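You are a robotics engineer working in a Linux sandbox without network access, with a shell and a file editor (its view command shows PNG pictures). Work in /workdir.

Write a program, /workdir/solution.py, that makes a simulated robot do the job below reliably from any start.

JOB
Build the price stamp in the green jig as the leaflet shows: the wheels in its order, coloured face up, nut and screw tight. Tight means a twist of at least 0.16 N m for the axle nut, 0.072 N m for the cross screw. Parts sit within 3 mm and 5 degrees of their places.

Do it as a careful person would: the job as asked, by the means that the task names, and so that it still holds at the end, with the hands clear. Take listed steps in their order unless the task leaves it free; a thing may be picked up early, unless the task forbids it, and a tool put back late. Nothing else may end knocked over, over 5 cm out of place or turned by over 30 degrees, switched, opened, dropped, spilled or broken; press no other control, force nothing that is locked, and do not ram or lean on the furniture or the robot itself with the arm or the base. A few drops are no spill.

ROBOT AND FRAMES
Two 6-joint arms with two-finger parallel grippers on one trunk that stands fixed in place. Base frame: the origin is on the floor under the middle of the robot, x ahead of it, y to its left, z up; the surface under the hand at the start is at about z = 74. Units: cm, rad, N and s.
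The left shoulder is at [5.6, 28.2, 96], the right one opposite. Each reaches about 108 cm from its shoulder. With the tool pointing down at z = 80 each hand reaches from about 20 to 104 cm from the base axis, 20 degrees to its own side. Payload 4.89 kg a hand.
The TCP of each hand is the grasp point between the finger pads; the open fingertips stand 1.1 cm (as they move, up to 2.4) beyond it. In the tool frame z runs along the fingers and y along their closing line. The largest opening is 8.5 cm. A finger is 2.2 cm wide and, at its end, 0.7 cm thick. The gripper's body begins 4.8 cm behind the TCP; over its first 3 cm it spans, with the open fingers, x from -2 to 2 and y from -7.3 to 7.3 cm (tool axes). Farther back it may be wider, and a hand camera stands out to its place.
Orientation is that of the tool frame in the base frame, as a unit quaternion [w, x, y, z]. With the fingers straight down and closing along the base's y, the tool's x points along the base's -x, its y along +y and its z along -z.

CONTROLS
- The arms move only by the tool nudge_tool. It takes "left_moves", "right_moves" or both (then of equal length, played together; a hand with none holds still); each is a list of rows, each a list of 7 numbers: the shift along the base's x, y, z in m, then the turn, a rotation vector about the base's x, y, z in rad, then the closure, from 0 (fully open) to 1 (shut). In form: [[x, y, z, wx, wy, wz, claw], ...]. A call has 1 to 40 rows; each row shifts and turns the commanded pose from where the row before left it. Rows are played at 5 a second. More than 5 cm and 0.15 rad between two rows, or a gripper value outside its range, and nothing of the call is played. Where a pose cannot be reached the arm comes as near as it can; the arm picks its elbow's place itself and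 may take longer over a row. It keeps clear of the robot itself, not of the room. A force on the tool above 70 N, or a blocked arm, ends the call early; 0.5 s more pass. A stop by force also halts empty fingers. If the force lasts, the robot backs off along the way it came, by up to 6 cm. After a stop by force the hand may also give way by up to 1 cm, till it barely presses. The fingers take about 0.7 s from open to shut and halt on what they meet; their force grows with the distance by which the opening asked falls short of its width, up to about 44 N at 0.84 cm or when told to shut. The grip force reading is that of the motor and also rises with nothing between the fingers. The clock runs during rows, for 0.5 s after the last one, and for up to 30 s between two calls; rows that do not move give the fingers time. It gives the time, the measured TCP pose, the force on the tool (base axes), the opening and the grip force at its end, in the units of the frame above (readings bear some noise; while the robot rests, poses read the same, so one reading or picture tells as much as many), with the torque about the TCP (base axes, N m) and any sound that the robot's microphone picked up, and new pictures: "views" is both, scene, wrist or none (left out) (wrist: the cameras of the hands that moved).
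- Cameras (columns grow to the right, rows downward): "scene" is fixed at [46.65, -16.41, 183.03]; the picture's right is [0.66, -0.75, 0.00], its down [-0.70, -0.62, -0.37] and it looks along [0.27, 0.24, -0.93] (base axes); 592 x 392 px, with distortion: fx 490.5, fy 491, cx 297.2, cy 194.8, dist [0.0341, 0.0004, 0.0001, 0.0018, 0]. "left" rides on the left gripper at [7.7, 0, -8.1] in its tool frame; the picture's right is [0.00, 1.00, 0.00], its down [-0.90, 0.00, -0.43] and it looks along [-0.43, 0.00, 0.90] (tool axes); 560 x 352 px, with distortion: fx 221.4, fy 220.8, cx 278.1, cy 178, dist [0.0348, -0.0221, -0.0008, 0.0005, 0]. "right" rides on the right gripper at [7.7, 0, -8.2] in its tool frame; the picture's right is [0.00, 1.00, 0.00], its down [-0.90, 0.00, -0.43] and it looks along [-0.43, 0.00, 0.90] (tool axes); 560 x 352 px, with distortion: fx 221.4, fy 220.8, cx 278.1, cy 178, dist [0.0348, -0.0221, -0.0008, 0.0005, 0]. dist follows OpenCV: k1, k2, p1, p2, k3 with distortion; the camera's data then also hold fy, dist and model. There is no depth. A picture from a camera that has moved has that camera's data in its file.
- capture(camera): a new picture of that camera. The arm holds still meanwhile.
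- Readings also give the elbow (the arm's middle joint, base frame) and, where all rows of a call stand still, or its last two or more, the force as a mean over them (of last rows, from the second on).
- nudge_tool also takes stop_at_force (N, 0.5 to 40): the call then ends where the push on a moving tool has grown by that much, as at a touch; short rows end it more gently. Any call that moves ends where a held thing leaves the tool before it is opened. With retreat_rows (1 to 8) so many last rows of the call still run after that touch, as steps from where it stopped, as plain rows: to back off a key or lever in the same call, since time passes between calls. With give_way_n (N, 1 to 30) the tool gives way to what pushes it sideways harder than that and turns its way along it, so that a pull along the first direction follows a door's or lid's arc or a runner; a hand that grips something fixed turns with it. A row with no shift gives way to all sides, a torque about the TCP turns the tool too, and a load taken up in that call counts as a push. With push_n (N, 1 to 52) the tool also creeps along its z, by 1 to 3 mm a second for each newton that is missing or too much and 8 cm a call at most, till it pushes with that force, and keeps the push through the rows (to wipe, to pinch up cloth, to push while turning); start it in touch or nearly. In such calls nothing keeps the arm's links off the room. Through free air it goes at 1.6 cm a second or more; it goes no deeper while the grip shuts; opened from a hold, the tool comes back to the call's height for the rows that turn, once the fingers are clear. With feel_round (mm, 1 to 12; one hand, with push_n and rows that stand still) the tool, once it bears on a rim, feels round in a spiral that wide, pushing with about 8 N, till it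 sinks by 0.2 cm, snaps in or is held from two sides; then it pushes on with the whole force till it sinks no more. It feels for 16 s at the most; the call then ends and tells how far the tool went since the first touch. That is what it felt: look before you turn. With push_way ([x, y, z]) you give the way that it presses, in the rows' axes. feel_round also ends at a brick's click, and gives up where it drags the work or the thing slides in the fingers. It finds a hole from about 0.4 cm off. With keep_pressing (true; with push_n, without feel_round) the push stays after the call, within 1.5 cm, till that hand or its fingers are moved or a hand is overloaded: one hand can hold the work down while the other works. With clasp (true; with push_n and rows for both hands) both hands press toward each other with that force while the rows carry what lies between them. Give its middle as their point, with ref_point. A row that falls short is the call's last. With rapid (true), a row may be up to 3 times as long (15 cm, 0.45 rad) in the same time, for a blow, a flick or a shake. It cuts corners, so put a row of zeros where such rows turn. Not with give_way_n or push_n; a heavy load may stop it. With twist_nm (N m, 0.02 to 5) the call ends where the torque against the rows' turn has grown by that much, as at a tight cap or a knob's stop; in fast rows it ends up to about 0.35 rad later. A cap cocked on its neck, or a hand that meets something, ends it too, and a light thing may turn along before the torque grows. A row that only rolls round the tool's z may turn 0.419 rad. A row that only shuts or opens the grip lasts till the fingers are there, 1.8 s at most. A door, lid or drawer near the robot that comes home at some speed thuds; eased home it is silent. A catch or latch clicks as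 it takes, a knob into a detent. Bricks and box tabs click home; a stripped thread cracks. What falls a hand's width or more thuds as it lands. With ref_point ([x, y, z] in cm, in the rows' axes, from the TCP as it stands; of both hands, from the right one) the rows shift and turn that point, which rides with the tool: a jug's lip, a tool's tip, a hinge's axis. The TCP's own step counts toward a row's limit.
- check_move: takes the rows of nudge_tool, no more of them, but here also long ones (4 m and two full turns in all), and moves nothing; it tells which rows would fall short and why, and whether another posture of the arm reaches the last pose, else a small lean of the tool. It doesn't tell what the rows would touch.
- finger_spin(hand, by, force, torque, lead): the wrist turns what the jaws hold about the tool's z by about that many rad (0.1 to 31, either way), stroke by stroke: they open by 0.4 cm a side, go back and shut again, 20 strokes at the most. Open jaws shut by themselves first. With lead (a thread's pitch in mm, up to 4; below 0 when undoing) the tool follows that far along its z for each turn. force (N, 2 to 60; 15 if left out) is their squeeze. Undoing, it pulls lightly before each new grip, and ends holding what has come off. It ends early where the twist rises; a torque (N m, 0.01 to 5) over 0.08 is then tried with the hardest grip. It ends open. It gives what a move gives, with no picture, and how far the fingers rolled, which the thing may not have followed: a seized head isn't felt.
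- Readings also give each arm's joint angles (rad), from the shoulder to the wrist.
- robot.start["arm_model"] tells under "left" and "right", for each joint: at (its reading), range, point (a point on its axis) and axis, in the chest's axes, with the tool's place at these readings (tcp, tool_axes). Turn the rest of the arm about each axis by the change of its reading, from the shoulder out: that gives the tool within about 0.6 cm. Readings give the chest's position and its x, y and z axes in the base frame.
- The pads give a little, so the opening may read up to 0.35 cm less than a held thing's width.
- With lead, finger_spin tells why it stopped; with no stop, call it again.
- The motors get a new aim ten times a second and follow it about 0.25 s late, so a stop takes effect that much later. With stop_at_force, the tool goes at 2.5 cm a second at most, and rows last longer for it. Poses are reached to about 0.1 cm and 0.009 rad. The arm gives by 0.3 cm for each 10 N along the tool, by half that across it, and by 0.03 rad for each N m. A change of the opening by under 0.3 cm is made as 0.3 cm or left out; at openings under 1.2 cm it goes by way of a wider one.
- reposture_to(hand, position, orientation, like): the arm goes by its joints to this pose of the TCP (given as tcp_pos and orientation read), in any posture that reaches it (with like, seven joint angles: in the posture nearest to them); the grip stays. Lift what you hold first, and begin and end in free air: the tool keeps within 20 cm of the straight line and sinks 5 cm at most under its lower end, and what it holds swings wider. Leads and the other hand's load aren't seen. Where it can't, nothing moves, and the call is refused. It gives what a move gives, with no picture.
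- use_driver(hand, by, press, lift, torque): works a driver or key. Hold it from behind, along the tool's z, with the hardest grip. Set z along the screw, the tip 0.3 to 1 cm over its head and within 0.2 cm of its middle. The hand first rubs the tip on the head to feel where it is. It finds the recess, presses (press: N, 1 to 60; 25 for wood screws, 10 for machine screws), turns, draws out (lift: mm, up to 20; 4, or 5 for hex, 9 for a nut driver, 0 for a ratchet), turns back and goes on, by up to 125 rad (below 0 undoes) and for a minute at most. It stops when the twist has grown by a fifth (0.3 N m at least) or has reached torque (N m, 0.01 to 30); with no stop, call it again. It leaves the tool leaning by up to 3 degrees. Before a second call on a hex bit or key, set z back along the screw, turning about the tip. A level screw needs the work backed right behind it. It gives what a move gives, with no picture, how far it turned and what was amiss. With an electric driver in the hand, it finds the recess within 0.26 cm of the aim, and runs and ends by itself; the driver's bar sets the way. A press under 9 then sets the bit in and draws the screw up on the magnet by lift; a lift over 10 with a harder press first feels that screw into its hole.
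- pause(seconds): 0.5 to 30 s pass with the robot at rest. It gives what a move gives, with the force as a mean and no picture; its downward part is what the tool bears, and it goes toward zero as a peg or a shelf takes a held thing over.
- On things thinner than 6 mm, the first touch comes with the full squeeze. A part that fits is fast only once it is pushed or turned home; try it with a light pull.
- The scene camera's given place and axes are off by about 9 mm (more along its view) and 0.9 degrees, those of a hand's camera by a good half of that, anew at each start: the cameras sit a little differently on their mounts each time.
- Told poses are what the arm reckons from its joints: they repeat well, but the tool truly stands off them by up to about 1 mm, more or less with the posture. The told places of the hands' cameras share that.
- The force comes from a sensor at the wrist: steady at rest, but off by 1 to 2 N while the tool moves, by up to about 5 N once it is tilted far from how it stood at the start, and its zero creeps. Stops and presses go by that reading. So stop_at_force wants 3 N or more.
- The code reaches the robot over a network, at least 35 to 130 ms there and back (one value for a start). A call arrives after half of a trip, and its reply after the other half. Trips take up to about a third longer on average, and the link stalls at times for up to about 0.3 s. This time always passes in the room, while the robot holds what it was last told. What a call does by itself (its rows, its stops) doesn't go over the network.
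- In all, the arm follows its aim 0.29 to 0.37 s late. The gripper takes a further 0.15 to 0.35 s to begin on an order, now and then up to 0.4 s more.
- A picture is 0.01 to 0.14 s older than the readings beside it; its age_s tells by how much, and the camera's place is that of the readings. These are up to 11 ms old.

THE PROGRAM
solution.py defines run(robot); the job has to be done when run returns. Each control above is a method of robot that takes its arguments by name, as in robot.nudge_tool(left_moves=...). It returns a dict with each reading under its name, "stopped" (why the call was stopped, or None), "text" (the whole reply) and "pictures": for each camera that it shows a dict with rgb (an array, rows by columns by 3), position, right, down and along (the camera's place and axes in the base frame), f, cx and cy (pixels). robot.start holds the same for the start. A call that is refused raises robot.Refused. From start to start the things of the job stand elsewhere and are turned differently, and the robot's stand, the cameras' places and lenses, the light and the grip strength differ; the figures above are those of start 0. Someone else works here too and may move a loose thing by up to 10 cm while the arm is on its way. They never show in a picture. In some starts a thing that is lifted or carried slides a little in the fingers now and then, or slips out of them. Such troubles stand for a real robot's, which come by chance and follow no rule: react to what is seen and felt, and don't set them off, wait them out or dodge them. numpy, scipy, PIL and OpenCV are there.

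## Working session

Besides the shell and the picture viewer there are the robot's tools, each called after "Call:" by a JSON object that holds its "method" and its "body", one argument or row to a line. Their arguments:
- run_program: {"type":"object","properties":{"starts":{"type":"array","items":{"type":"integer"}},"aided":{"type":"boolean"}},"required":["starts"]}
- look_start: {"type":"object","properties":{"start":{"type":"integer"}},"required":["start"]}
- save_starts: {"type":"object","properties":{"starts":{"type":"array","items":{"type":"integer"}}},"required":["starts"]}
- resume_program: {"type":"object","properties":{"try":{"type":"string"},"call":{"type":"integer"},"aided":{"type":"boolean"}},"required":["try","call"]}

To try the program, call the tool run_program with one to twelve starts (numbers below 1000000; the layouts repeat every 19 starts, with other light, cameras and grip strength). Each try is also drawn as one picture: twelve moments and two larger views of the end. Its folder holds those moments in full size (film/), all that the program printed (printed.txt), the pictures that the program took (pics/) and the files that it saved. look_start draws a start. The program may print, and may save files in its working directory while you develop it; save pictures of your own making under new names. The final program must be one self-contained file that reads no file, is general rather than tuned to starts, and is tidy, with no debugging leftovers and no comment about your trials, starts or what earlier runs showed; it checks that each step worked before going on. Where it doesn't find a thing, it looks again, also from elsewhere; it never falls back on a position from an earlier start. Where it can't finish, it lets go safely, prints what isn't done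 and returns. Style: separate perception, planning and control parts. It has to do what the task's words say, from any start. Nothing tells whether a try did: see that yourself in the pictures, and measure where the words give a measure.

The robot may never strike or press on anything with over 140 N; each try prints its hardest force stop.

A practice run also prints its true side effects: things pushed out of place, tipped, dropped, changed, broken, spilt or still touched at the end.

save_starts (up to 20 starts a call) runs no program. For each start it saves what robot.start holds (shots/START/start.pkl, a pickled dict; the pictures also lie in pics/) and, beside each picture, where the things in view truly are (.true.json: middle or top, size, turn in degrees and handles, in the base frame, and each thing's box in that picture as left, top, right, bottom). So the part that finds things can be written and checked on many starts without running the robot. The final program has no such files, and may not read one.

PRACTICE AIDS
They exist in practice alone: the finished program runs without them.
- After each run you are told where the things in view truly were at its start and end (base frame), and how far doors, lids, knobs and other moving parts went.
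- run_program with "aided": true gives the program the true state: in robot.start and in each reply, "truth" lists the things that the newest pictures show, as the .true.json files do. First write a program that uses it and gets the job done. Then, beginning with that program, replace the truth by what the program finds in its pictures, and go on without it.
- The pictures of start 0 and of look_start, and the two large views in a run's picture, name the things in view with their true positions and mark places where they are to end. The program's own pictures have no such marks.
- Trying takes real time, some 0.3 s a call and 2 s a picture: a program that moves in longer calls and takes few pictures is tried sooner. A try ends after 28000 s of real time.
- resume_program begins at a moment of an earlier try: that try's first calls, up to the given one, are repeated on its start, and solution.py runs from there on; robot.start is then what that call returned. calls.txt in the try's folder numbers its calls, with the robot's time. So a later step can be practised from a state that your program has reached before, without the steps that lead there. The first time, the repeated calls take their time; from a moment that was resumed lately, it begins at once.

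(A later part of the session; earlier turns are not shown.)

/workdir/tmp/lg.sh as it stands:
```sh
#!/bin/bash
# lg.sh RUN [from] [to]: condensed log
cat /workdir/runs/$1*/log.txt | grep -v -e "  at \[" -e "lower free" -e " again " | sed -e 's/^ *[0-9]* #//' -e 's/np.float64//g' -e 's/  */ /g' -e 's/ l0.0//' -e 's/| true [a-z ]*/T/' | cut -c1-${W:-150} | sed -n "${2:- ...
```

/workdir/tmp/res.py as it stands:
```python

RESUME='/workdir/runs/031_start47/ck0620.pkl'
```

Call:
{"method": "run_program", "body": {
  "starts": [58,59,60,61,62,63,64,65,66,67,68,69],
  "aided": true
}}

```text
start 58: the program ran to its end; ended at 2428 s after 998 calls; force stops 0; side effects: none; picture: runs/036_start58/film.png
truly, at the start (base frame, cm): axle plate middle [74.8, -13.3, 78.7], turned -76.0 degrees; handle block middle [54.1, 2.8, 76.5], turned -123.0 degrees; cover plate middle [69.3, -8.6, 75.5], turned -91.0 degrees; type wheel middle [84.0, 12.5, 74.4], turned 117.0 degrees; spacer middle [81.4, 44.2, 75.5], turned -90.0 degrees; type wheel middle [100.1, 37.2, 74.4], turned 114.0 degrees; spacer middle [81.4, 38.4, 75.5], turned -90.0 degrees; type wheel middle [64.8, 12.6, 74.4], turned -137.0 degrees; spacer middle [81.4, 32.6, 75.5], turned -90.0 degrees; type wheel middle [66.5, 34.4, 74.9], turned -14.0 degrees; spacer middle [81.4, 26.8, 75.5], turned -90.0 degrees; type wheel middle [80.2, 56.9, 74.4], turned -114.0 degrees; axle nut middle [80.3, -33.6, 74.7], turned -59.0 degrees; cross screw middle [59.2, -32.3, 74.3], turned 126.0 degrees; stubby screwdriver middle [69.1, -20.1, 76.1], turned -91.0 degrees; type wheel tray middle [73.8, 35.5, 74.8], turned -90.0 degrees
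truly, at the end (base frame, cm): axle plate middle [74.8, 11.2, 79.2], turned -91.0 degrees; handle block middle [74.7, 6.1, 78.5], turned -92.0 degrees; cover plate middle [74.8, 11.2, 81.8], turned -88.0 degrees; type wheel middle [74.8, 13.5, 75.8], turned 51.0 degrees; type wheel middle [74.9, 13.5, 78.4], turned -59.0 degrees; type wheel middle [74.9, 13.5, 77.1], turned 133.0 degrees; type wheel middle [74.8, 13.5, 79.7], turned -126.0 degrees; type wheel middle [74.8, 13.5, 81.0], turned 90.0 degrees; axle nut middle [74.8, 13.5, 82.7], turned -118.0 degrees; cross screw middle [74.8, 9.2, 81.5], turned -89.0 degrees; letter s block middle [67.0, -47.9, 75.7], turned -94.0 degrees; stubby screwdriver middle [69.2, -20.4, 76.1], turned -93.0 degrees; letter y block middle [67.0, -53.3, 75.7], turned -90.0 degrees; type wheel tray middle [73.8, 35.5, 74.8], turned -90.0 degrees; letter t block middle [73.8, -47.9, 75.7], turned -86.0 degrees; letter h block middle [67.0, -58.7, 75.7], turned -86.0 degrees
blue wheel: it slipped out of the fingers; trying again
blue wheel: it slipped out of the fingers; trying again
blue wheel: it slipped out of the fingers; trying again
The stamp is built.

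start 59: the program ran to its end; ended at 1814 s after 792 calls; force stops 0; side effects: none; picture: runs/036_start59/film.png
truly, at the start (base frame, cm): axle plate middle [65.0, -15.8, 78.7], turned -78.0 degrees; handle block middle [75.6, 14.8, 76.9], turned -148.0 degrees; cover plate middle [58.8, -16.8, 75.5], turned -78.0 degrees; type wheel middle [62.5, 33.2, 74.9], turned 91.0 degrees; spacer middle [76.4, 44.2, 75.5], turned -90.0 degrees; type wheel middle [44.2, 24.1, 74.4], turned 119.0 degrees; spacer middle [76.4, 38.4, 75.5], turned -90.0 degrees; type wheel middle [51.8, 14.4, 74.4], turned -161.0 degrees; spacer middle [76.4, 32.6, 75.5], turned -90.0 degrees; type wheel middle [60.3, 16.1, 74.4], turned -137.0 degrees; spacer middle [76.4, 26.8, 75.5], turned -90.0 degrees; type wheel middle [81.8, 56.7, 74.4], turned -13.0 degrees; axle nut middle [60.9, 1.8, 74.7], turned 110.0 degrees; cross screw middle [93.0, -16.5, 74.4], turned -12.0 degrees; stubby screwdriver middle [61.1, -28.1, 76.1], turned -78.0 degrees; frame tray middle [66.5, -21.8, 75.1], turned -78.0 degrees
truly, at the end (base frame, cm): axle plate middle [69.8, 11.2, 79.2], turned -89.0 degrees; handle block middle [69.9, 6.0, 78.5], turned -89.0 degrees; cover plate middle [69.6, 11.2, 81.8], turned -93.0 degrees; type wheel middle [69.8, 13.5, 75.8], turned 67.0 degrees; type wheel middle [69.7, 13.5, 78.4], turned 33.0 degrees; type wheel middle [69.8, 13.5, 77.1], turned 48.0 degrees; type wheel middle [69.8, 13.5, 79.7], turned 144.0 degrees; type wheel middle [69.7, 13.4, 81.0], turned -172.0 degrees; axle nut middle [69.8, 13.5, 82.7], turned 132.0 degrees; stubby screwdriver middle [61.1, -28.1, 76.1], turned -78.0 degrees; letter s block middle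 [62.0, -47.9, 75.7], turned -94.0 degrees; type wheel tray middle [68.8, 35.5, 74.8], turned -90.0 degrees; frame tray middle [66.5, -21.8, 75.1], turned -78.0 degrees; letter y block middle [62.0, -53.3, 75.7], turned -90.0 degrees; letter t block middle [68.8, -47.9, 75.7], turned -86.0 degrees; letter h block middle [62.0, -58.7, 75.7], turned -86.0 degrees
cross screw: the fingers did not shut on the part as planned; trying again
cross screw: the fingers did not shut on the part as planned; trying again
cross screw: the fingers did not shut on the part as planned; trying again
cross screw: the fingers did not shut on the part as planned; trying again
cross screw: the fingers did not shut on the part as planned; trying again
cross screw: the cross screw lies where no hand can take it; trying again
cross screw: the cross screw lies where no hand can take it; trying again
cross screw: the cross screw lies where no hand can take it; trying again
cross screw: the cross screw lies where no hand can take it; trying again
cross screw: the cross screw lies where no hand can take it; trying again
cross screw: the cross screw lies where no hand can take it; trying again
cross screw: the cross screw lies where no hand can take it; trying again
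cross screw: the cross screw lies where no hand can take it; trying again
cross screw: the cross screw lies where no hand can take it; trying again
Stopped: the cross screw could not be fitted. Not done: cross screw, screwdriver, squaring the handle.

start 60: the program ran to its end; ended at 1999 s after 787 calls; force stops 0; side effects: none; picture: runs/036_start60/film.png
truly, at the start (base frame, cm): axle plate middle [54.9, -10.2, 78.2], turned -164.0 degrees; handle block middle [73.6, -28.7, 77.0], turned -119.0 degrees; cover plate middle [63.5, -16.6, 75.5], turned -92.0 degrees; type wheel middle [86.1, 39.3, 74.4], turned -48.0 degrees; spacer middle [73.6, 44.0, 75.5], turned -89.0 degrees; type wheel middle [74.7, 20.1, 74.4], turned -73.0 degrees; spacer middle [73.7, 38.2, 75.5], turned -89.0 degrees; type wheel middle [51.7, -1.1, 74.4], turned 88.0 degrees; spacer middle [73.8, 32.4, 75.5], turned -89.0 degrees; type wheel middle [59.8, 1.5, 74.4], turned -148.0 degrees; spacer middle [73.9, 26.6, 75.5], turned -89.0 degrees; type wheel middle [52.4, 9.5, 74.4], turned -82.0 degrees; axle nut middle [65.9, -41.8, 74.7], turned -29.0 degrees; cross screw middle [67.1, -27.8, 74.8], turned -111.0 degrees; stubby screwdriver middle [63.1, -28.1, 76.1], turned -92.0 degrees; type wheel tray middle [66.2, 35.2, 74.8], turned -89.0 degrees
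truly, at the end (base frame, cm): axle plate middle [69.8, 6.2, 79.2], turned -90.0 degrees; handle block middle [69.8, 1.1, 78.5], turned -92.0 degrees; cover plate middle [69.9, 6.2, 81.8], turned -87.0 degrees; type wheel middle [69.8, 8.5, 75.8], turned -72.0 degrees; type wheel middle [69.8, 8.5, 78.4], turned -88.0 degrees; type wheel middle [69.8, 8.5, 77.1], turned -19.0 degrees; type wheel middle [69.8, 8.5, 81.0], turned 52.0 degrees; type wheel middle [69.8, 8.5, 79.7], turned -132.0 degrees; axle nut middle [69.8, 8.5, 82.7], turned -92.0 degrees; cross screw middle [69.9, 4.2, 81.5], turned -81.0 degrees; stubby screwdriver middle [63.2, -28.0, 76.1], turned -93.0 degrees; type wheel tray middle [66.2, 35.2, 74.8], turned -89.0 degrees; frame tray middle [69.7, -23.4, 75.1], turned -92.0 degrees; letter y block middle [62.0, -58.3, 75.7], turned -90.0 degrees; letter t block middle [68.8, -52.9, 75.7], turned -86.0 degrees
yellow wheel: it is no longer where it was seen; trying again
yellow wheel: it slipped out of the fingers; trying again
The stamp is built.

start 61: the program ran to its end; ended at 2293 s after 928 calls; force stops 0; side effects: none; picture: runs/036_start61/film.png
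truly, at the start (base frame, cm): axle plate middle [83.4, -7.4, 78.2], turned -171.0 degrees; handle block middle [88.6, -41.4, 76.5], turned -157.0 degrees; cover plate middle [67.3, -16.0, 75.5], turned -90.0 degrees; type wheel middle [56.4, 2.5, 74.4], turned -20.0 degrees; spacer middle [81.4, 39.2, 75.5], turned -90.0 degrees; type wheel middle [60.0, 31.8, 74.4], turned -67.0 degrees; spacer middle [81.4, 33.4, 75.5], turned -90.0 degrees; type wheel middle [95.9, 39.6, 74.4], turned 175.0 degrees; spacer middle [81.4, 27.6, 75.5], turned -90.0 degrees; type wheel middle [82.8, 49.1, 74.4], turned -124.0 degrees; spacer middle [81.4, 21.8, 75.5], turned -90.0 degrees; type wheel middle [54.8, 38.3, 74.4], turned -83.0 degrees; axle nut middle [58.1, -11.2, 74.7], turned -156.0 degrees; cross screw middle [90.6, -24.9, 74.4], turned -159.0 degrees; stubby screwdriver middle [67.3, -27.5, 76.1], turned -90.0 degrees; frame tray middle [73.8, -22.5, 75.1], turned -90.0 degrees
truly, at the end (base frame, cm): axle plate middle [74.8, 6.2, 79.2], turned -90.0 degrees; handle block middle [74.8, 1.1, 78.5], turned -91.0 degrees; cover plate middle [74.8, 6.2, 81.8], turned -89.0 degrees; type wheel middle [74.8, 8.5, 75.8], turned 162.0 degrees; type wheel middle [74.8, 8.5, 77.1], turned -146.0 degrees; type wheel middle [74.9, 8.5, 78.4], turned 136.0 degrees; type wheel middle [74.9, 8.5, 81.0], turned 81.0 degrees; type wheel middle [74.8, 8.5, 79.7], turned -124.0 degrees; axle nut middle [74.8, 8.5, 82.7], turned -139.0 degrees; cross screw middle [74.9, 4.2, 81.5], turned -156.0 degrees; stubby screwdriver middle [67.2, -27.6, 76.1], turned -93.0 degrees; letter s block middle [67.0, -52.9, 75.7], turned -94.0 degrees; type wheel tray middle [73.8, 30.5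, 74.8], turned -90.0 degrees; frame tray middle [73.8, -22.5, 75.1], turned -90.0 degrees; letter y block middle [67.0, -58.3, 75.7], turned -90.0 degrees
red wheel: it has shifted in the fingers; trying again
cross screw: it slipped out of the fingers; trying again
screwdriver: it slipped out of the fingers; trying again
The stamp is built.

start 62: the program ran to its end; ended at 1994 s after 733 calls; force stops 0; side effects: none; picture: runs/036_start62/film.png
truly, at the start (base frame, cm): axle plate middle [78.4, -5.2, 78.2], turned -30.0 degrees; handle block middle [60.1, -1.1, 76.5], turned -71.0 degrees; cover plate middle [56.6, -18.8, 75.5], turned -90.0 degrees; type wheel middle [70.2, 26.5, 74.9], turned -92.0 degrees; spacer middle [77.3, 35.0, 75.5], turned -92.0 degrees; type wheel middle [71.4, 49.6, 74.4], turned -158.0 degrees; spacer middle [77.1, 29.2, 75.5], turned -92.0 degrees; type wheel middle [45.9, 17.1, 74.4], turned 89.0 degrees; spacer middle [76.9, 23.4, 75.5], turned -92.0 degrees; type wheel middle [66.0, 34.0, 74.9], turned 87.0 degrees; spacer middle [76.7, 17.6, 75.5], turned -92.0 degrees; type wheel middle [81.7, 45.8, 74.4], turned -119.0 degrees; axle nut middle [69.1, -36.8, 75.2], turned -88.0 degrees; cross screw middle [77.9, -29.9, 74.4], turned -50.0 degrees; type wheel tray middle [69.4, 26.6, 74.8], turned -92.0 degrees; stubby screwdriver middle [56.5, -30.3, 76.1], turned -90.0 degrees
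truly, at the end (base frame, cm): axle plate middle [69.8, 6.3, 79.2], turned -90.0 degrees; handle block middle [69.7, 1.1, 78.5], turned -93.0 degrees; cover plate middle [69.8, 6.3, 81.8], turned -88.0 degrees; type wheel middle [69.8, 8.5, 75.8], turned -108.0 degrees; type wheel middle [69.8, 8.6, 77.1], turned 60.0 degrees; type wheel middle [69.8, 8.6, 78.4], turned 13.0 degrees; type wheel middle [69.8, 8.6, 79.7], turned -31.0 degrees; type wheel middle [69.8, 8.5, 81.0], turned 96.0 degrees; axle nut middle [69.8, 8.6, 82.7], turned 3.0 degrees; cross screw middle [69.8, 4.3, 81.5], turned -144.0 degrees; stubby screwdriver middle [56.9, -30.4, 76.1], turned -90.0 degrees; frame tray middle [63.3, -25.3, 75.1], turned -90.0 degrees; letter s block middle [62.0, -52.9, 75.7], turned -94.0 degrees; type wheel tray middle [69.4, 26.6, 74.8], turned -92.0 degrees; letter y block middle [62.0, -58.3, 75.7], turned -90.0 degrees
The stamp is built.

start 63: the program ran to its end; ended at 2425 s after 1004 calls; force stops 0; side effects: none; picture: runs/036_start63/film.png
truly, at the start (base frame, cm): axle plate middle [66.1, -22.8, 78.7], turned 76.0 degrees; handle block middle [60.0, -3.3, 76.9], turned -19.0 degrees; cover plate middle [58.6, -21.7, 75.5], turned -92.0 degrees; type wheel middle [72.5, 7.5, 74.4], turned -36.0 degrees; spacer middle [71.4, 34.2, 75.5], turned -90.0 degrees; type wheel middle [50.7, 4.5, 74.4], turned 115.0 degrees; spacer middle [71.4, 28.4, 75.5], turned -90.0 degrees; type wheel middle [91.2, 31.8, 74.4], turned 105.0 degrees; spacer middle [71.4, 22.6, 75.5], turned -90.0 degrees; type wheel middle [42.0, 8.8, 74.4], turned 120.0 degrees; spacer middle [71.4, 16.8, 75.5], turned -90.0 degrees; type wheel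 middle [83.5, 40.7, 74.4], turned 40.0 degrees; axle nut middle [45.7, -6.8, 74.7], turned 61.0 degrees; cross screw middle [66.5, -47.1, 74.3], turned 167.0 degrees; stubby screwdriver middle [58.3, -33.2, 76.1], turned -92.0 degrees; frame tray middle [64.9, -28.4, 75.1], turned -92.0 degrees
truly, at the end (base frame, cm): axle plate middle [64.8, 1.2, 79.2], turned -91.0 degrees; handle block middle [64.7, -3.9, 78.5], turned -90.0 degrees; cover plate middle [64.8, 1.2, 81.8], turned -92.0 degrees; type wheel middle [64.8, 3.5, 75.8], turned -125.0 degrees; type wheel middle [64.8, 3.5, 77.1], turned -14.0 degrees; type wheel middle [64.8, 3.5, 78.4], turned 10.0 degrees; type wheel middle [64.8, 3.5, 79.7], turned 16.0 degrees; type wheel middle [64.8, 3.5, 81.0], turned -53.0 degrees; axle nut middle [64.8, 3.5, 82.7], turned 115.0 degrees; cross screw middle [64.8, -0.8, 81.5], turned -77.0 degrees; stubby screwdriver middle [58.1, -33.1, 75.4], turned -90.0 degrees; type wheel tray middle [63.8, 25.5, 74.8], turned -90.0 degrees; frame tray middle [64.9, -28.4, 75.1], turned -92.0 degrees; letter s block middle [57.0, -57.9, 75.7], turned -94.0 degrees; letter t block middle [63.8, -57.9, 75.7], turned -86.0 degrees; letter y block middle [57.0, -63.3, 75.7], turned -90.0 degrees
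yellow wheel: it is no longer where it was seen; trying again
cross screw: it is no longer where it was seen; trying again
cross screw: the fingers did not shut on the part as planned; trying again
cross screw: the fingers did not shut on the part as planned; trying again
cross screw: it is no longer where it was seen; trying again
screwdriver: it slipped out of the fingers; trying again
The stamp is built.

start 64: the program ran to its end; ended at 2021 s after 808 calls; force stops 0; side effects: none; picture: runs/036_start64/film.png
truly, at the start (base frame, cm): axle plate middle [76.0, -16.6, 78.7], turned -14.0 degrees; handle block middle [57.0, -15.3, 76.9], turned -74.0 degrees; cover plate middle [62.8, -17.0, 75.5], turned -93.0 degrees; type wheel middle [72.4, 29.1, 74.9], turned 108.0 degrees; spacer middle [81.9, 36.7, 75.5], turned -85.0 degrees; type wheel middle [85.0, -0.1, 74.4], turned -97.0 degrees; spacer middle [82.4, 31.0, 75.5], turned -85.0 degrees; type wheel middle [76.5, 17.7, 74.9], turned 15.0 degrees; spacer middle [82.9, 25.2, 75.5], turned -85.0 degrees; type wheel middle [65.1, -2.2, 74.4], turned 105.0 degrees; spacer middle [83.5, 19.4, 75.5], turned -85.0 degrees; type wheel middle [65.1, 7.5, 74.4], turned -146.0 degrees; axle nut middle [75.8, -28.8, 75.2], turned -43.0 degrees; cross screw middle [61.9, -45.0, 74.3], turned 129.0 degrees; stubby screwdriver middle [62.1, -28.5, 76.1], turned -93.0 degrees; type wheel tray middle [75.1, 27.4, 74.8], turned -85.0 degrees
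truly, at the end (base frame, cm): axle plate middle [74.8, 1.2, 79.2], turned -90.0 degrees; handle block middle [74.8, -3.9, 78.5], turned -92.0 degrees; cover plate middle [74.9, 1.2, 81.8], turned -88.0 degrees; type wheel middle [74.8, 3.5, 75.8], turned 32.0 degrees; type wheel middle [74.8, 3.5, 77.1], turned 148.0 degrees; type wheel middle [74.8, 3.4, 78.4], turned 16.0 degrees; type wheel middle [74.8, 3.5, 81.0], turned 53.0 degrees; type wheel middle [74.8, 3.5, 79.7], turned 157.0 degrees; axle nut middle [74.8, 3.5, 82.7], turned -76.0 degrees; cross screw middle [74.9, -0.8, 81.5], turned -151.0 degrees; stubby screwdriver middle [62.2, -28.8, 76.1], turned -94.0 degrees; frame tray middle [68.9, -23.9, 75.1], turned -93.0 degrees; type wheel tray middle [75.1, 27.3, 74.8], turned -85.0 degrees; letter s block middle [67.0, -57.9, 75.7], turned -94.0 degrees
cross screw: it slipped out of the fingers; trying again
The stamp is built.

start 65: the program ran to its end; ended at 2060 s after 849 calls; force stops 0; side effects: none; picture: runs/036_start65/film.png
truly, at the start (base frame, cm): axle plate middle [74.5, -14.7, 78.2], turned -169.0 degrees; handle block middle [56.2, -25.8, 77.5], turned 22.0 degrees; cover plate middle [46.1, -24.0, 75.5], turned -80.0 degrees; type wheel middle [55.8, 0.8, 74.4], turned -51.0 degrees; spacer middle [61.2, 33.2, 75.5], turned -90.0 degrees; type wheel middle [68.7, 38.0, 74.4], turned 41.0 degrees; spacer middle [61.2, 27.4, 75.5], turned -90.0 degrees; type wheel middle [45.6, 4.1, 74.4], turned -48.0 degrees; spacer middle [61.1, 21.6, 75.5], turned -90.0 degrees; type wheel middle [45.7, 21.7, 74.9], turned 29.0 degrees; spacer middle [61.1, 15.8, 75.5], turned -90.0 degrees; type wheel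 middle [73.7, -1.7, 74.4], turned 87.0 degrees; axle nut middle [52.3, -5.6, 74.7], turned -129.0 degrees; cross screw middle [60.5, -20.3, 74.8], turned -85.0 degrees; type wheel tray middle [53.6, 24.5, 74.8], turned -90.0 degrees; frame tray middle [53.7, -29.3, 75.1], turned -80.0 degrees
truly, at the end (base frame, cm): axle plate middle [64.8, 1.2, 79.2], turned -90.0 degrees; handle block middle [64.7, -3.9, 78.5], turned -93.0 degrees; cover plate middle [64.9, 1.2, 81.8], turned -88.0 degrees; type wheel middle [64.8, 3.5, 75.8], turned 165.0 degrees; type wheel middle [64.8, 3.5, 78.4], turned -85.0 degrees; type wheel middle [64.8, 3.5, 77.1], turned -96.0 degrees; type wheel middle [64.8, 3.5, 79.7], turned -82.0 degrees; type wheel middle [64.8, 3.5, 81.0], turned 83.0 degrees; axle nut middle [64.8, 3.5, 82.7], turned 135.0 degrees; cross screw middle [64.9, -0.8, 81.5], turned -85.0 degrees; stubby screwdriver middle [48.3, -35.4, 76.1], turned -81.0 degrees; frame tray middle [53.7, -29.3, 75.1], turned -80.0 degrees; type wheel tray middle [53.6, 24.5, 74.8], turned -90.0 degrees; letter s block middle [57.0, -57.9, 75.7], turned -94.0 degrees; letter t block middle [63.8, -57.9, 75.7], turned -86.0 degrees; letter y block middle [57.0, -63.3, 75.7], turned -90.0 degrees
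cross screw: it slipped out of the fingers; trying again
cross screw: it slipped out of the fingers; trying again
The stamp is built.

start 66: the program ran to its end; ended at 2003 s after 823 calls; force stops 0; side effects: none; picture: runs/036_start66/film.png
truly, at the start (base frame, cm): axle plate middle [83.9, -8.2, 78.2], turned 59.0 degrees; handle block middle [82.4, 4.0, 76.5], turned -121.0 degrees; cover plate middle [67.3, -21.0, 75.5], turned -90.0 degrees; type wheel middle [74.3, 20.4, 74.9], turned 97.0 degrees; spacer middle [81.4, 34.2, 75.5], turned -90.0 degrees; type wheel middle [52.4, 30.1, 74.4], turned -61.0 degrees; spacer middle [81.4, 28.4, 75.5], turned -90.0 degrees; type wheel middle [62.6, -9.5, 74.4], turned -109.0 degrees; spacer middle [81.4, 22.6, 75.5], turned -90.0 degrees; type wheel middle [58.0, 5.0, 74.4], turned -134.0 degrees; spacer middle [81.4, 16.8, 75.5], turned -90.0 degrees; type wheel middle [76.4, 45.8, 74.4], turned 40.0 degrees; axle nut middle [94.5, -41.4, 74.7], turned 101.0 degrees; cross screw middle [87.4, -15.3, 74.4], turned 75.0 degrees; stubby screwdriver middle [67.3, -32.5, 76.1], turned -90.0 degrees; frame tray middle [73.8, -27.5, 75.1], turned -90.0 degrees
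truly, at the end (base frame, cm): axle plate middle [74.8, 1.2, 79.2], turned -90.0 degrees; handle block middle [74.8, -3.9, 78.5], turned -92.0 degrees; cover plate middle [74.9, 1.2, 81.8], turned -87.0 degrees; type wheel middle [74.8, 3.6, 75.8], turned 18.0 degrees; type wheel middle [74.8, 3.5, 77.1], turned -150.0 degrees; type wheel middle [74.8, 3.5, 78.4], turned 149.0 degrees; type wheel middle [74.8, 3.5, 79.7], turned -179.0 degrees; type wheel middle [74.8, 3.5, 81.0], turned -84.0 degrees; axle nut middle [74.8, 3.5, 82.7], turned 163.0 degrees; cross screw middle [74.9, -0.8, 81.5], turned -89.0 degrees; stubby screwdriver middle [67.4, -32.5, 76.1], turned -91.0 degrees; frame tray middle [73.8, -27.5, 75.1], turned -90.0 degrees; type wheel tray middle [73.8, 25.5, 74.8], turned -90.0 degrees; letter s block middle [67.0, -57.9, 75.7], turned -94.0 degrees
The stamp is built.

start 67: the program ran to its end; ended at 1970 s after 764 calls; force stops 0; side effects: none; picture: runs/036_start67/film.png
truly, at the start (base frame, cm): axle plate middle [47.9, 4.4, 78.2], turned -94.0 degrees; handle block middle [44.6, -15.6, 76.9], turned -11.0 degrees; cover plate middle [52.3, -15.6, 75.5], turned -80.0 degrees; type wheel middle [55.1, 13.8, 74.4], turned -114.0 degrees; spacer middle [65.1, 43.6, 75.5], turned -111.0 degrees; type wheel middle [45.5, 30.5, 74.9], turned 114.0 degrees; spacer middle [63.1, 38.1, 75.5], turned -111.0 degrees; type wheel middle [52.4, 47.7, 74.9], turned 151.0 degrees; spacer middle [61.0, 32.7, 75.5], turned -111.0 degrees; type wheel middle [56.5, 2.5, 74.4], turned 137.0 degrees; spacer middle [59.0, 27.3, 75.5], turned -111.0 degrees; type wheel middle [54.8, 37.3, 74.9], turned 84.0 degrees;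 axle nut middle [81.9, -25.2, 74.7], turned 148.0 degrees; cross screw middle [57.0, -19.3, 74.8], turned -168.0 degrees; frame tray middle [59.9, -20.9, 75.1], turned -80.0 degrees; stubby screwdriver middle [54.3, -26.9, 76.1], turned -80.0 degrees
truly, at the end (base frame, cm): axle plate middle [64.8, 11.2, 79.2], turned -90.0 degrees; handle block middle [64.8, 6.1, 78.5], turned -91.0 degrees; cover plate middle [64.8, 11.2, 81.8], turned -88.0 degrees; type wheel middle [64.8, 13.5, 75.8], turned -162.0 degrees; type wheel middle [64.9, 13.5, 78.4], turned -41.0 degrees; type wheel middle [64.8, 13.5, 77.1], turned 42.0 degrees; type wheel middle [64.9, 13.5, 81.0], turned 68.0 degrees; type wheel middle [64.8, 13.5, 79.7], turned -31.0 degrees; axle nut middle [64.8, 13.5, 82.7], turned -147.0 degrees; cross screw middle [64.8, 9.3, 81.5], turned -146.0 degrees; stubby screwdriver middle [54.5, -27.0, 76.1], turned -81.0 degrees; type wheel tray middle [54.9, 38.1, 74.8], turned -111.0 degrees; letter s block middle [57.0, -47.9, 75.7], turned -94.0 degrees; frame tray middle [59.9, -20.9, 75.1], turned -80.0 degrees; letter y block middle [57.0, -53.3, 75.7], turned -90.0 degrees; letter t block middle [63.8, -47.9, 75.7], turned -86.0 degrees
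cross screw: it slipped out of the fingers; trying again
The stamp is built.

start 68: the program ran to its end; ended at 2198 s after 850 calls; force stops 0; side effects: none; picture: runs/036_start68/film.png
truly, at the start (base frame, cm): axle plate middle [50.7, 3.7, 78.2], turned -177.0 degrees; handle block middle [76.9, 13.8, 76.8], turned 129.0 degrees; cover plate middle [53.2, -9.4, 75.5], turned -86.0 degrees; type wheel middle [61.8, 61.0, 74.4], turned 57.0 degrees; spacer middle [75.2, 49.7, 75.5], turned -89.0 degrees; type wheel middle [59.6, 20.5, 74.4], turned 173.0 degrees; spacer middle [75.3, 43.9, 75.5], turned -89.0 degrees; type wheel middle [67.5, 40.7, 74.9], turned 166.0 degrees; spacer middle [75.5, 38.1, 75.5], turned -89.0 degrees; type wheel middle [48.2, 15.8, 74.4], turned 123.0 degrees; spacer middle [75.6, 32.3, 75.5], turned -89.0 degrees; type wheel middle [96.1, 47.0, 74.4], turned -153.0 degrees; axle nut middle [65.4, 2.8, 74.7], turned 153.0 degrees; cross screw middle [69.9, -23.9, 74.8], turned -48.0 degrees; frame tray middle [60.1, -15.5, 75.1], turned -86.0 degrees; stubby screwdriver middle [53.9, -20.9, 76.1], turned -86.0 degrees
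truly, at the end (base frame, cm): axle plate middle [69.8, 16.2, 79.2], turned -90.0 degrees; handle block middle [69.8, 11.0, 78.5], turned -92.0 degrees; cover plate middle [69.9, 16.1, 81.8], turned -88.0 degrees; type wheel middle [69.8, 18.5, 75.8], turned -126.0 degrees; type wheel middle [69.8, 18.4, 78.4], turned 85.0 degrees; type wheel middle [69.8, 18.5, 77.1], turned 67.0 degrees; type wheel middle [69.8, 18.5, 79.7], turned 90.0 degrees; type wheel middle [69.8, 18.4, 81.0], turned 72.0 degrees; axle nut middle [69.8, 18.5, 82.7], turned -105.0 degrees; cross screw middle [69.9, 14.2, 81.5], turned -114.0 degrees; stubby screwdriver middle [54.1, -20.8, 76.1], turned -88.0 degrees; letter s block middle [62.0, -42.9, 75.7], turned -94.0 degrees; letter y block middle [62.0, -48.3, 75.7], turned -90.0 degrees; frame tray middle [60.1, -15.4, 75.1], turned -86.0 degrees; type wheel tray middle [67.8, 40.8, 74.8], turned -89.0 degrees; letter t block middle [68.8, -42.9, 75.7], turned -86.0 degrees
cross screw: it is no longer where it was seen; trying again
cross screw: it slipped out of the fingers; trying again
cross screw: it slipped out of the fingers; trying again
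The stamp is built.

start 69: the program ran to its end; ended at 529 s after 238 calls; force stops 0; side effects: none; picture: runs/036_start69/film.png
truly, at the start (base frame, cm): axle plate middle [79.8, -11.0, 78.2], turned 10.0 degrees; handle block middle [70.6, -3.1, 76.5], turned 75.0 degrees; cover plate middle [69.3, -20.9, 75.5], turned -85.0 degrees; type wheel middle [106.3, 31.4, 74.4], turned -37.0 degrees; spacer middle [75.8, 37.7, 75.5], turned -91.0 degrees; type wheel middle [93.1, 45.2, 74.4], turned -168.0 degrees; spacer middle [75.7, 31.9, 75.5], turned -91.0 degrees; type wheel middle [68.9, 11.4, 74.4], turned -3.0 degrees; spacer middle [75.6, 26.1, 75.5], turned -91.0 degrees; type wheel middle [89.4, 33.9, 74.4], turned 69.0 degrees; spacer middle [75.5, 20.3, 75.5], turned -91.0 degrees; type wheel middle [87.9, 16.7, 74.4], turned 54.0 degrees; axle nut middle [93.8, -26.8, 74.7], turned -26.0 degrees; cross screw middle [79.8, -36.4, 74.9], turned -107.0 degrees; type wheel tray middle [68.0, 29.1, 74.8], turned -91.0 degrees; stubby screwdriver middle [70.3, -32.3, 76.1], turned -85.0 degrees
truly, at the end (base frame, cm): axle plate middle [79.8, 6.2, 79.2], turned -90.0 degrees; handle block middle [52.4, 3.3, 75.4], turned 53.0 degrees; cover plate middle [69.3, -20.9, 75.5], turned -85.0 degrees; spacer middle [75.8, 37.7, 75.5], turned -91.0 degrees; type wheel middle [93.1, 45.2, 74.4], turned -168.0 degrees; spacer middle [75.7, 31.9, 75.5], turned -91.0 degrees; type wheel middle [68.9, 11.4, 74.4], turned -3.0 degrees; spacer middle [75.6, 26.1, 75.5], turned -91.0 degrees; type wheel middle [89.4, 33.9, 74.4], turned 69.0 degrees; spacer middle [75.5, 20.3, 75.5], turned -91.0 degrees; type wheel middle [87.9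, 16.7, 74.4], turned 54.0 degrees; axle nut middle [93.8, -26.8, 74.7], turned -26.0 degrees; cross screw middle [79.8, -36.4, 74.9], turned -107.0 degrees; type wheel tray middle [68.0, 29.1, 74.8], turned -91.0 degrees; stubby screwdriver middle [70.3, -32.3, 76.1], turned -85.0 degrees; frame tray middle [76.3, -26.8, 75.1], turned -85.0 degrees
handle block: it slipped out of the fingers; trying again
Stopped: no handle block was found. Not done: handle block, red wheel, spacer, blue wheel, spacer, blue wheel, spacer, yellow wheel, spacer, yellow wheel, cover plate, axle nut, cross screw, screwdriver, squaring the handle.
```

```bash
cd /workdir; W=140 tmp/lg.sh 036_start69 | sed -n '/STEP handle/,$p' | grep -v survey | head -14; echo; W=130 tmp/lg.sh 036_start59 | sed -n '/STEP cover/,$p' | grep -e check -e spin -e "seen cross" -e "shut" -e goal -e "grasp r" | head -32; n=$(grep -A3 PRINT runs/036_start69/log.txt | head -1); ls runs/036_start69/w*.pkl | sed 's/.*w0*//;s/.pkl//' | tr '\n' ' ' | cut -c 100-400
```

```text
111 STEP handle block 
115 seen handle block [69.62 -6.77 74.46] y74.6 l17.5 s0.83 [113, 115] T[70.6, -3.1, 76.5] y75.0 l18
115 grasp left [70.1 -5.03 80.16] h-105 t18 w 2.6 direct leeway 1.04 2396 0.3s
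123 shut left 2.6 gf 24.1
125 STOP nudge_tool stopped in row 11 (left hand): the held thing left the tool; the commanded pose is now the measured one
125 TEXT heard: thud, thud
125 PRINT handle block: it slipped out of the fingers; trying again
132 leads handle block 2 [([67.0, -29.0], 0.39), ([53.0, 3.0], 0.37)] 3s
137 seen handle block [ 69.79 -23.36 74.47] y-84.9 l9.5 s0.00 [135, 137] T[70.3, -32.3, 76.1] y-85.0 l0
137 leads handle block 1 [] 0s
141 seen handle block [48.87 1.58 74.2 ] y38.3 l16.7 s0.42 [139, 141] T[52.4, 3.3, 75.4] y53.0 l90
141 leads handle block 1 [([53.0, 3.0], 0.44)] 1s
141 leads handle block 12 [([105.0, 29.0], 0.12), ([69.0, -34.0], 0.09), ([69.0, -32.0], 0.04), ([93.0, 47.0], 0.02)] 23s
166 leads handle block 12 [([53.0, 4.0], 0.5), ([70.0, -25.0], 0.24), ([105.0, 29.0], 0.14), ([69.0, -34.0], 0.1)] 14s

531 grasp right [ 58.85 -16.94 77.68] h101 t0 w 3.0 direct leeway 0.49 784 0.2s
542 shut right 3.0 gf 36.4
545 goal [69.83 11.2 83.8 ] h87 t0 seat [69.94 13.59 81.57] y-93.1
581 check [69.73 13.52 81.72] y-92.4 l1.0 off [ 0.03 -0.07 0.14] s0.62 [579, 581] T[69.7, 11.2, 81.8] y-93.0 l2
596 shut left 2.73 gf 36.1
599 goal [69.82 13.48 85.51] h-0 t0 seat [69.78 13.52 82.8 ] y45.0
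607 spin 16.005 7 [69.79, 13.53, 85.29] [1.0, -0.2, 0.4] [0.02, 0.16, -0.01] op 4.12
608 spin 16.005 7 [69.86, 13.56, 85.14] [1.4, -0.5, 0.2] [0.07, 0.21, -0.01] op 4.12
609 STOP finger_spin the twist at the wrist rose to the torque asked for
609 spin 5.428 5 [69.81, 13.44, 85.14] [1.0, 0.0, -0.2] [0.0, 0.16, 0.02] op 4.12
610 STOP finger_spin the twist at the wrist rose to the torque asked for
610 spin 0.017 2 [69.79, 13.43, 85.15] [1.2, -0.1, 0.1] [0.02, 0.18, 0.01] op 4.12
618 check [69.81 13.52 81.86] y43.3 l0.5 off [ 0. -0.02 -0.14] s0.80 [616, 618] T[69.8, 13.5, 82.7] y132.0 l0
650 seen cross screw [ 93.16 -16.72 74. ] y169.0 s0.72 [648, 650] T[93.0, -16.5, 74.4] y-12.0 l79
650 grasp right [ 93.13 -16.87 76.63] h79 t18 w 1.81 STAGE leeway 9.00 0 0.1s
661 shut right 0.4 gf 31.8
662 PRINT cross screw: the fingers did not shut on the part as planned; trying again
669 seen cross screw [ 93.92 -16.69 74.5 ] y177.0 s0.61 [667, 669] T[93.9, -16.4, 74.3] y-64.0 l80
669 grasp right [ 93.91 -16.84 77.13] h87 t18 w 1.81 STAGE leeway 9.00 0 0.0s
680 shut right 0.4 gf 32.4
681 PRINT cross screw: the fingers did not shut on the part as planned; trying again
688 seen cross screw [ 94.48 -16.13 74.5 ] y176.0 s0.68 [686, 688] T[94.5, -15.8, 74.3] y73.0 l80
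688 grasp right [ 94.46 -16.47 77.15] h86 t27 w 1.81 STAGE leeway 9.00 0 0.0s
699 shut right 0.4 gf 32.0
700 PRINT cross screw: the fingers did not shut on the part as planned; trying again
707 seen cross screw [ 95.24 -15.61 74. ] y172.0 s0.71 [705, 707] T[95.0, -15.4, 74.3] y93.0 l80
707 grasp right [ 95.19 -15.95 76.65] h82 t27 w 1.81 STAGE leeway 9.00 0 0.0s
718 shut right 0.4 gf 31.7
719 PRINT cross screw: the fingers did not shut on the part as planned; trying again
726 seen cross screw [ 96.16 -15.31 74. ] y173.0 s0.76 [724, 726] T[96.0, -15.1, 74.3] y84.0 l80
726 grasp right [ 96.12 -15.65 76.65] h83 t27 w 1.81 STAGE leeway 9.00 0 0.0s
737 shut right 0.4 gf 32.0
74 76 78 80 82 91 97 109 111 113 115 121 130 132 135 137 139 141 143 145 147 149 151 153 156 158 160 162 164 166 168 170 172 174 176 178 180 182 184 186 189 191 193 195 197 199 201 203 205 207 209 211 213 215 218 220 222 224 226 228 230 232 235 237 
```

```bash
cd /workdir; ls; wc -l dev/p*.py; ls tries 2>/dev/null | tail -30; cat dev/mk.sh; cat tmp/dbg.py; cat tmp/rs.sh
```

```text
dev
pics
runs
shots
solution.py
start0
tmp
    81 dev/p0_geometry.py
    75 dev/p1_camera.py
   124 dev/p2_solids.py
    71 dev/p3_models.py
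   203 dev/p4_fitting.py
   171 dev/p5_finding.py
   318 dev/p5z_parts.py
    77 dev/p6_kinematics.py
   355 dev/p7_planning.py
   147 dev/p8_arm.py
   503 dev/p9_control.py
  2125 total
#!/bin/bash
# mk.sh tail.py : parts + an experiment -> solution.py
cd /workdir; cat dev/p[0-9]*_*.py "$@" > solution.py; python3 -c "import ast;ast.parse(open('/workdir/solution.py').read())"


# ---- dev logging (not part of the final program)
import pickle, time, builtins, traceback
np.set_printoptions(precision=2,suppress=True,linewidth=200)
_log=open('log.txt','w'); _S={'t':0,'truth':{},'n':0,'views':[]}
def LOG(*a): builtins.print('%6.0f #%d'%(_S['t'],_S['n']),*a,file=_log,flush=True)
def print(*a): builtins.print(*a); LOG('PRINT',*a)
def show(F): return '%s y%.1f l%.1f'%(F[:3,3],np.degrees(yaw_of(F)),np.degrees(lean_of(F)))
def showt(T): h,s=split_axes(T[:3,:3]); return '%s h%.0f t%.0f'%(T[:3,3],np.degrees(h),np.degrees(norm(s)))
class Rec:
    def __init__(s,robot): s.r=robot; s.start=robot.start; s.Refused=robot.Refused
    def __getattr__(s,k):
        def f(**kw):
            r=getattr(s.r,k)(**kw); _S['n']+=1; _S['t']=r.get('t',_S['t'])
            st=r.get('stopped')
            if st and 'changed by as much' not in st: LOG('   STOP',k,st[:150])
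            for line in r.get('text','').split('\n'):
                if any(w in line.lower() for w in ('sound','heard','thud','click','crack','short')): LOG('   TEXT',line[:200])
            if k=='finger_spin':
                h=kw['hand']; LOG('   spin',r.get('fingers rolled'),r.get('strokes'),r[h+'_tcp_pos'],r[h+'_wrist_force'],r[h+'_torque'],'op',r[h+'_opening'])
            if k=='use_driver':
                h=kw['hand']; LOG('   driver',r[h+'_tcp_pos'],r[h+'_wrist_force'],r[h+'_torque'],'op',r[h+'_opening'],' / '.join(l for l in r['text'].split('\n') if not l.startswith(('left_','right_','chest','t:','left joints','right joints'))))
            _S.setdefault('tz',[]).append((r.get('left_torque') or [0]*3)[2])
            if r.get('truth'): _S['truth']=r['truth']
            return r
        return f
def wrapm(owner,name,after=None,before=None):
    old=getattr(owner,name) if not isinstance(owner,dict) else owner[name]
    static=not isinstance(owner,dict) and isinstance(owner.__dict__[name],staticmethod)
    def new(*a,**k):
        if before: before(*a,**k)
        t0=time.process_time()
        r=old(*a,**k)
        _S['dt']=time.process_time()-t0
        if after: after(r,*a,**k)
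        return r
    if isinstance(owner,dict): owner[name]=new
    else: setattr(owner,name,staticmethod(new) if static else new)
def near_truth(p):
    if not _S['truth']: return ''
    t=min(_S['truth'],key=lambda t:norm(np.array(t['centre'])-p)); return '| true %s %s y%s l%s'%(t['name'],t['centre'],t['yaw'],t['tilt'])
def _look(v,arm):
    v.hand=arm.hand; v.n=_S['n']
    pickle.dump(dict(rgb=np.clip(v.rgb,0,255).astype(np.uint8),tool=v.tool,opening=v.opening,focal=v.focal,centre=v.centre,dist=v.dist,true=v.mount.true,told=v.mount.told,load=arm.load and arm.load.frame,truth=_S['truth']),open('w%04d.pkl'%v.n,'wb'))
_G=globals()
wrapm(Arm,'look',_look)
wrapm(Arm,'take',None,lambda a,p,s,f:LOG('  at',showt(a.tool)))
wrapm(Arm,'grip',lambda r,a,o:o==0 and LOG('  shut',a.hand,a.opening,'gf',a.reading('gripper_force')))
wrapm(Arm,'lower',lambda r,a,b,w:LOG('    lower','touch' if r else 'free',a.tool[:3,3],'over last %.2f'%(a.tool[2,3]-w[-1]) if w else '','op',a.opening))
wrapm(Scout,'get_bearings',lambda r,s:LOG('jig',show(s.room.jig.frame),'%.2f'%s.room.jig.support,'easel',show(s.room.easels[0].frame),'walls',[round(o,1) for n,o in s.room.walls]))
wrapm(Scout,'read_leaflet',lambda r,s:LOG('order',r))
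wrapm(Scout,'survey',lambda r,s,*a:LOG('survey',a,[v.n for v in s.survey_views]))
wrapm(Kind,'grounded',lambda r,k,vs,*a:LOG(' seen',k.name,show(r.frame),'s%.2f'%r.support,[v.n for v in vs],near_truth(r.middle)))
wrapm(HandleBlock,'grounded',lambda r,k,vs,*a:LOG(' seen',k.name,show(r.frame),'s%.2f'%r.support,[v.n for v in vs],near_truth(r.middle)))
wrapm(_G,'fit',lambda r,vs,sh,f,sp,**k:sp[:3]==(.1,.1,.02) and LOG('  again',(r.frame-f)[:3,3],'s%.2f'%r.support) or sp[:3]==(.3,.3,.01) and LOG('  stamp',(r.frame-f)[:3,3],'s%.2f'%r.support))
wrapm(_G,'refit_placed',lambda r,vs,p,rise,b:p.shape is COVER_SHAPE and not rise and LOG('  cover',show(r.frame),'s%.2f'%r.support,near_truth(r.middle)))
wrapm(Scout,'check',lambda r,s,p,*a:LOG('  check',show(r[0].frame),'off',offset_between(p.frame,r[0].frame)[:3],'s%.2f'%r[0].support,[v.n for v in r[1]],near_truth(r[0].middle)))
wrapm(_G,'candidates',lambda r,k,vs,*a:LOG(' leads',k.name,len(vs),[(np.round(b.middle[:2]).tolist(),round(b.support,2)) for b in r[:4]],'%.0fs'%_S['dt']))
wrapm(_G,'plan_grasp',lambda g,room,arms,step,plate,part,cl:LOG(' grasp',g.arm.hand,showt(g.tool),'w',g.pinch.width,'direct' if g.direct else 'STAGE','leeway %.2f'%Rig(g.arm,g.pinch.opening).leeway(g.tool,np.vstack([room.points(part),cl])),len(cl),'%.1fs'%_S['dt']))
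wrapm(_G,'plan_laying',lambda r,*a:LOG(' lay at',showt(r),'%.1fs'%_S['dt']))
wrapm(_G,'refit_held',lambda r,v,l:LOG('  held',v.n,(r.frame-l.frame)[:3,3],np.degrees(rotvec(r.frame[:3,:3]@l.frame[:3,:3].T)),'s%.2f'%r.support))
wrapm(Builder,'aim',lambda r,b,step,arm:LOG('  goal',showt(r),'seat',show(r@arm.load.frame)))
wrapm(Builder,'nest',lambda r,a,g:LOG('  nest %.2f'%r,a.reading('wrist_force')))
_named={id(v):k for k,v in list(_G.items()) if isinstance(v,(Shape,Kind,Pinch,type)) and not k.startswith('_') and getattr(v,'__module__',None)==Shape.__module__}
_named.update({id(v):('W',k) for k,v in WHEELS.items()})
class _P(pickle.Pickler):
    def persistent_id(s,o): return 'ROBOT' if isinstance(o,Rec) else _named.get(id(o))
class _U(pickle.Unpickler):
    def persistent_load(s,k): return s.robot if k=='ROBOT' else WHEELS[k[1]] if isinstance(k,tuple) else _G[k]
def _step(b,step,m):
    LOG('STEP',step.kind.name,'' if m else 'aside')
    if m:
        vs=b.scout.survey_views; keep=[(v.rgb,v.cache) for v in vs]; replies=[a.reply for a in b.arms]
        for v in vs: v.rgb=np.clip(v.rgb,0,255).astype(np.uint8); v.cache={}
        for a in b.arms: a.reply={k:x for k,x in a.reply.items() if k.startswith(a.hand)}
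        with open('ck%04d.pkl'%_S['n'],'wb') as f: _P(f).dump(b)
        for v,(rgb,c) in zip(vs,keep): v.rgb=rgb; v.cache=c
        for a,r in zip(b.arms,replies): a.reply=r
def restore(robot,path):
    with open(path,'rb') as f: u=_U(f); u.robot=robot; b=u.load()
    for v in b.scout.survey_views: v.rgb=v.rgb.astype(np.float32)
    fresh=assembly_steps(['red','blue','blue','yellow','yellow']); b.steps=fresh[-len(b.steps)-(b.steps[-1].kind is not SCREWDRIVER):]; b.__dict__.setdefault('first_places',{}); b.__dict__.setdefault('unchecked',None); b.__dict__.setdefault('screw_tight',False)
    _S['n']=int(path[-8:-4]); return b
wrapm(Builder,'persist',None,_step)
_run=run
def run(robot):
    try:
        if 'RESUME' in _G:
            b=restore(Rec(robot),RESUME)
            try: b.assemble(); print('built')
            except (Setback,Impasse) as e: print('Stopped',e)
            b.stand_back()
        else: _run(Rec(robot))
    except Exception: LOG(traceback.format_exc()); raise
#!/bin/bash
# rs.sh RUNFOLDER CALL [tails]: build solution.py that goes on from that checkpoint
cd /workdir; printf "\nRESUME='/workdir/runs/$1/ck%04d.pkl'\n" $2 > tmp/res.py; ls runs/$1/ck$(printf %04d $2).pkl; shift; shift; dev/mk.sh tmp/dbg.py tmp/res.py "$@"
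```

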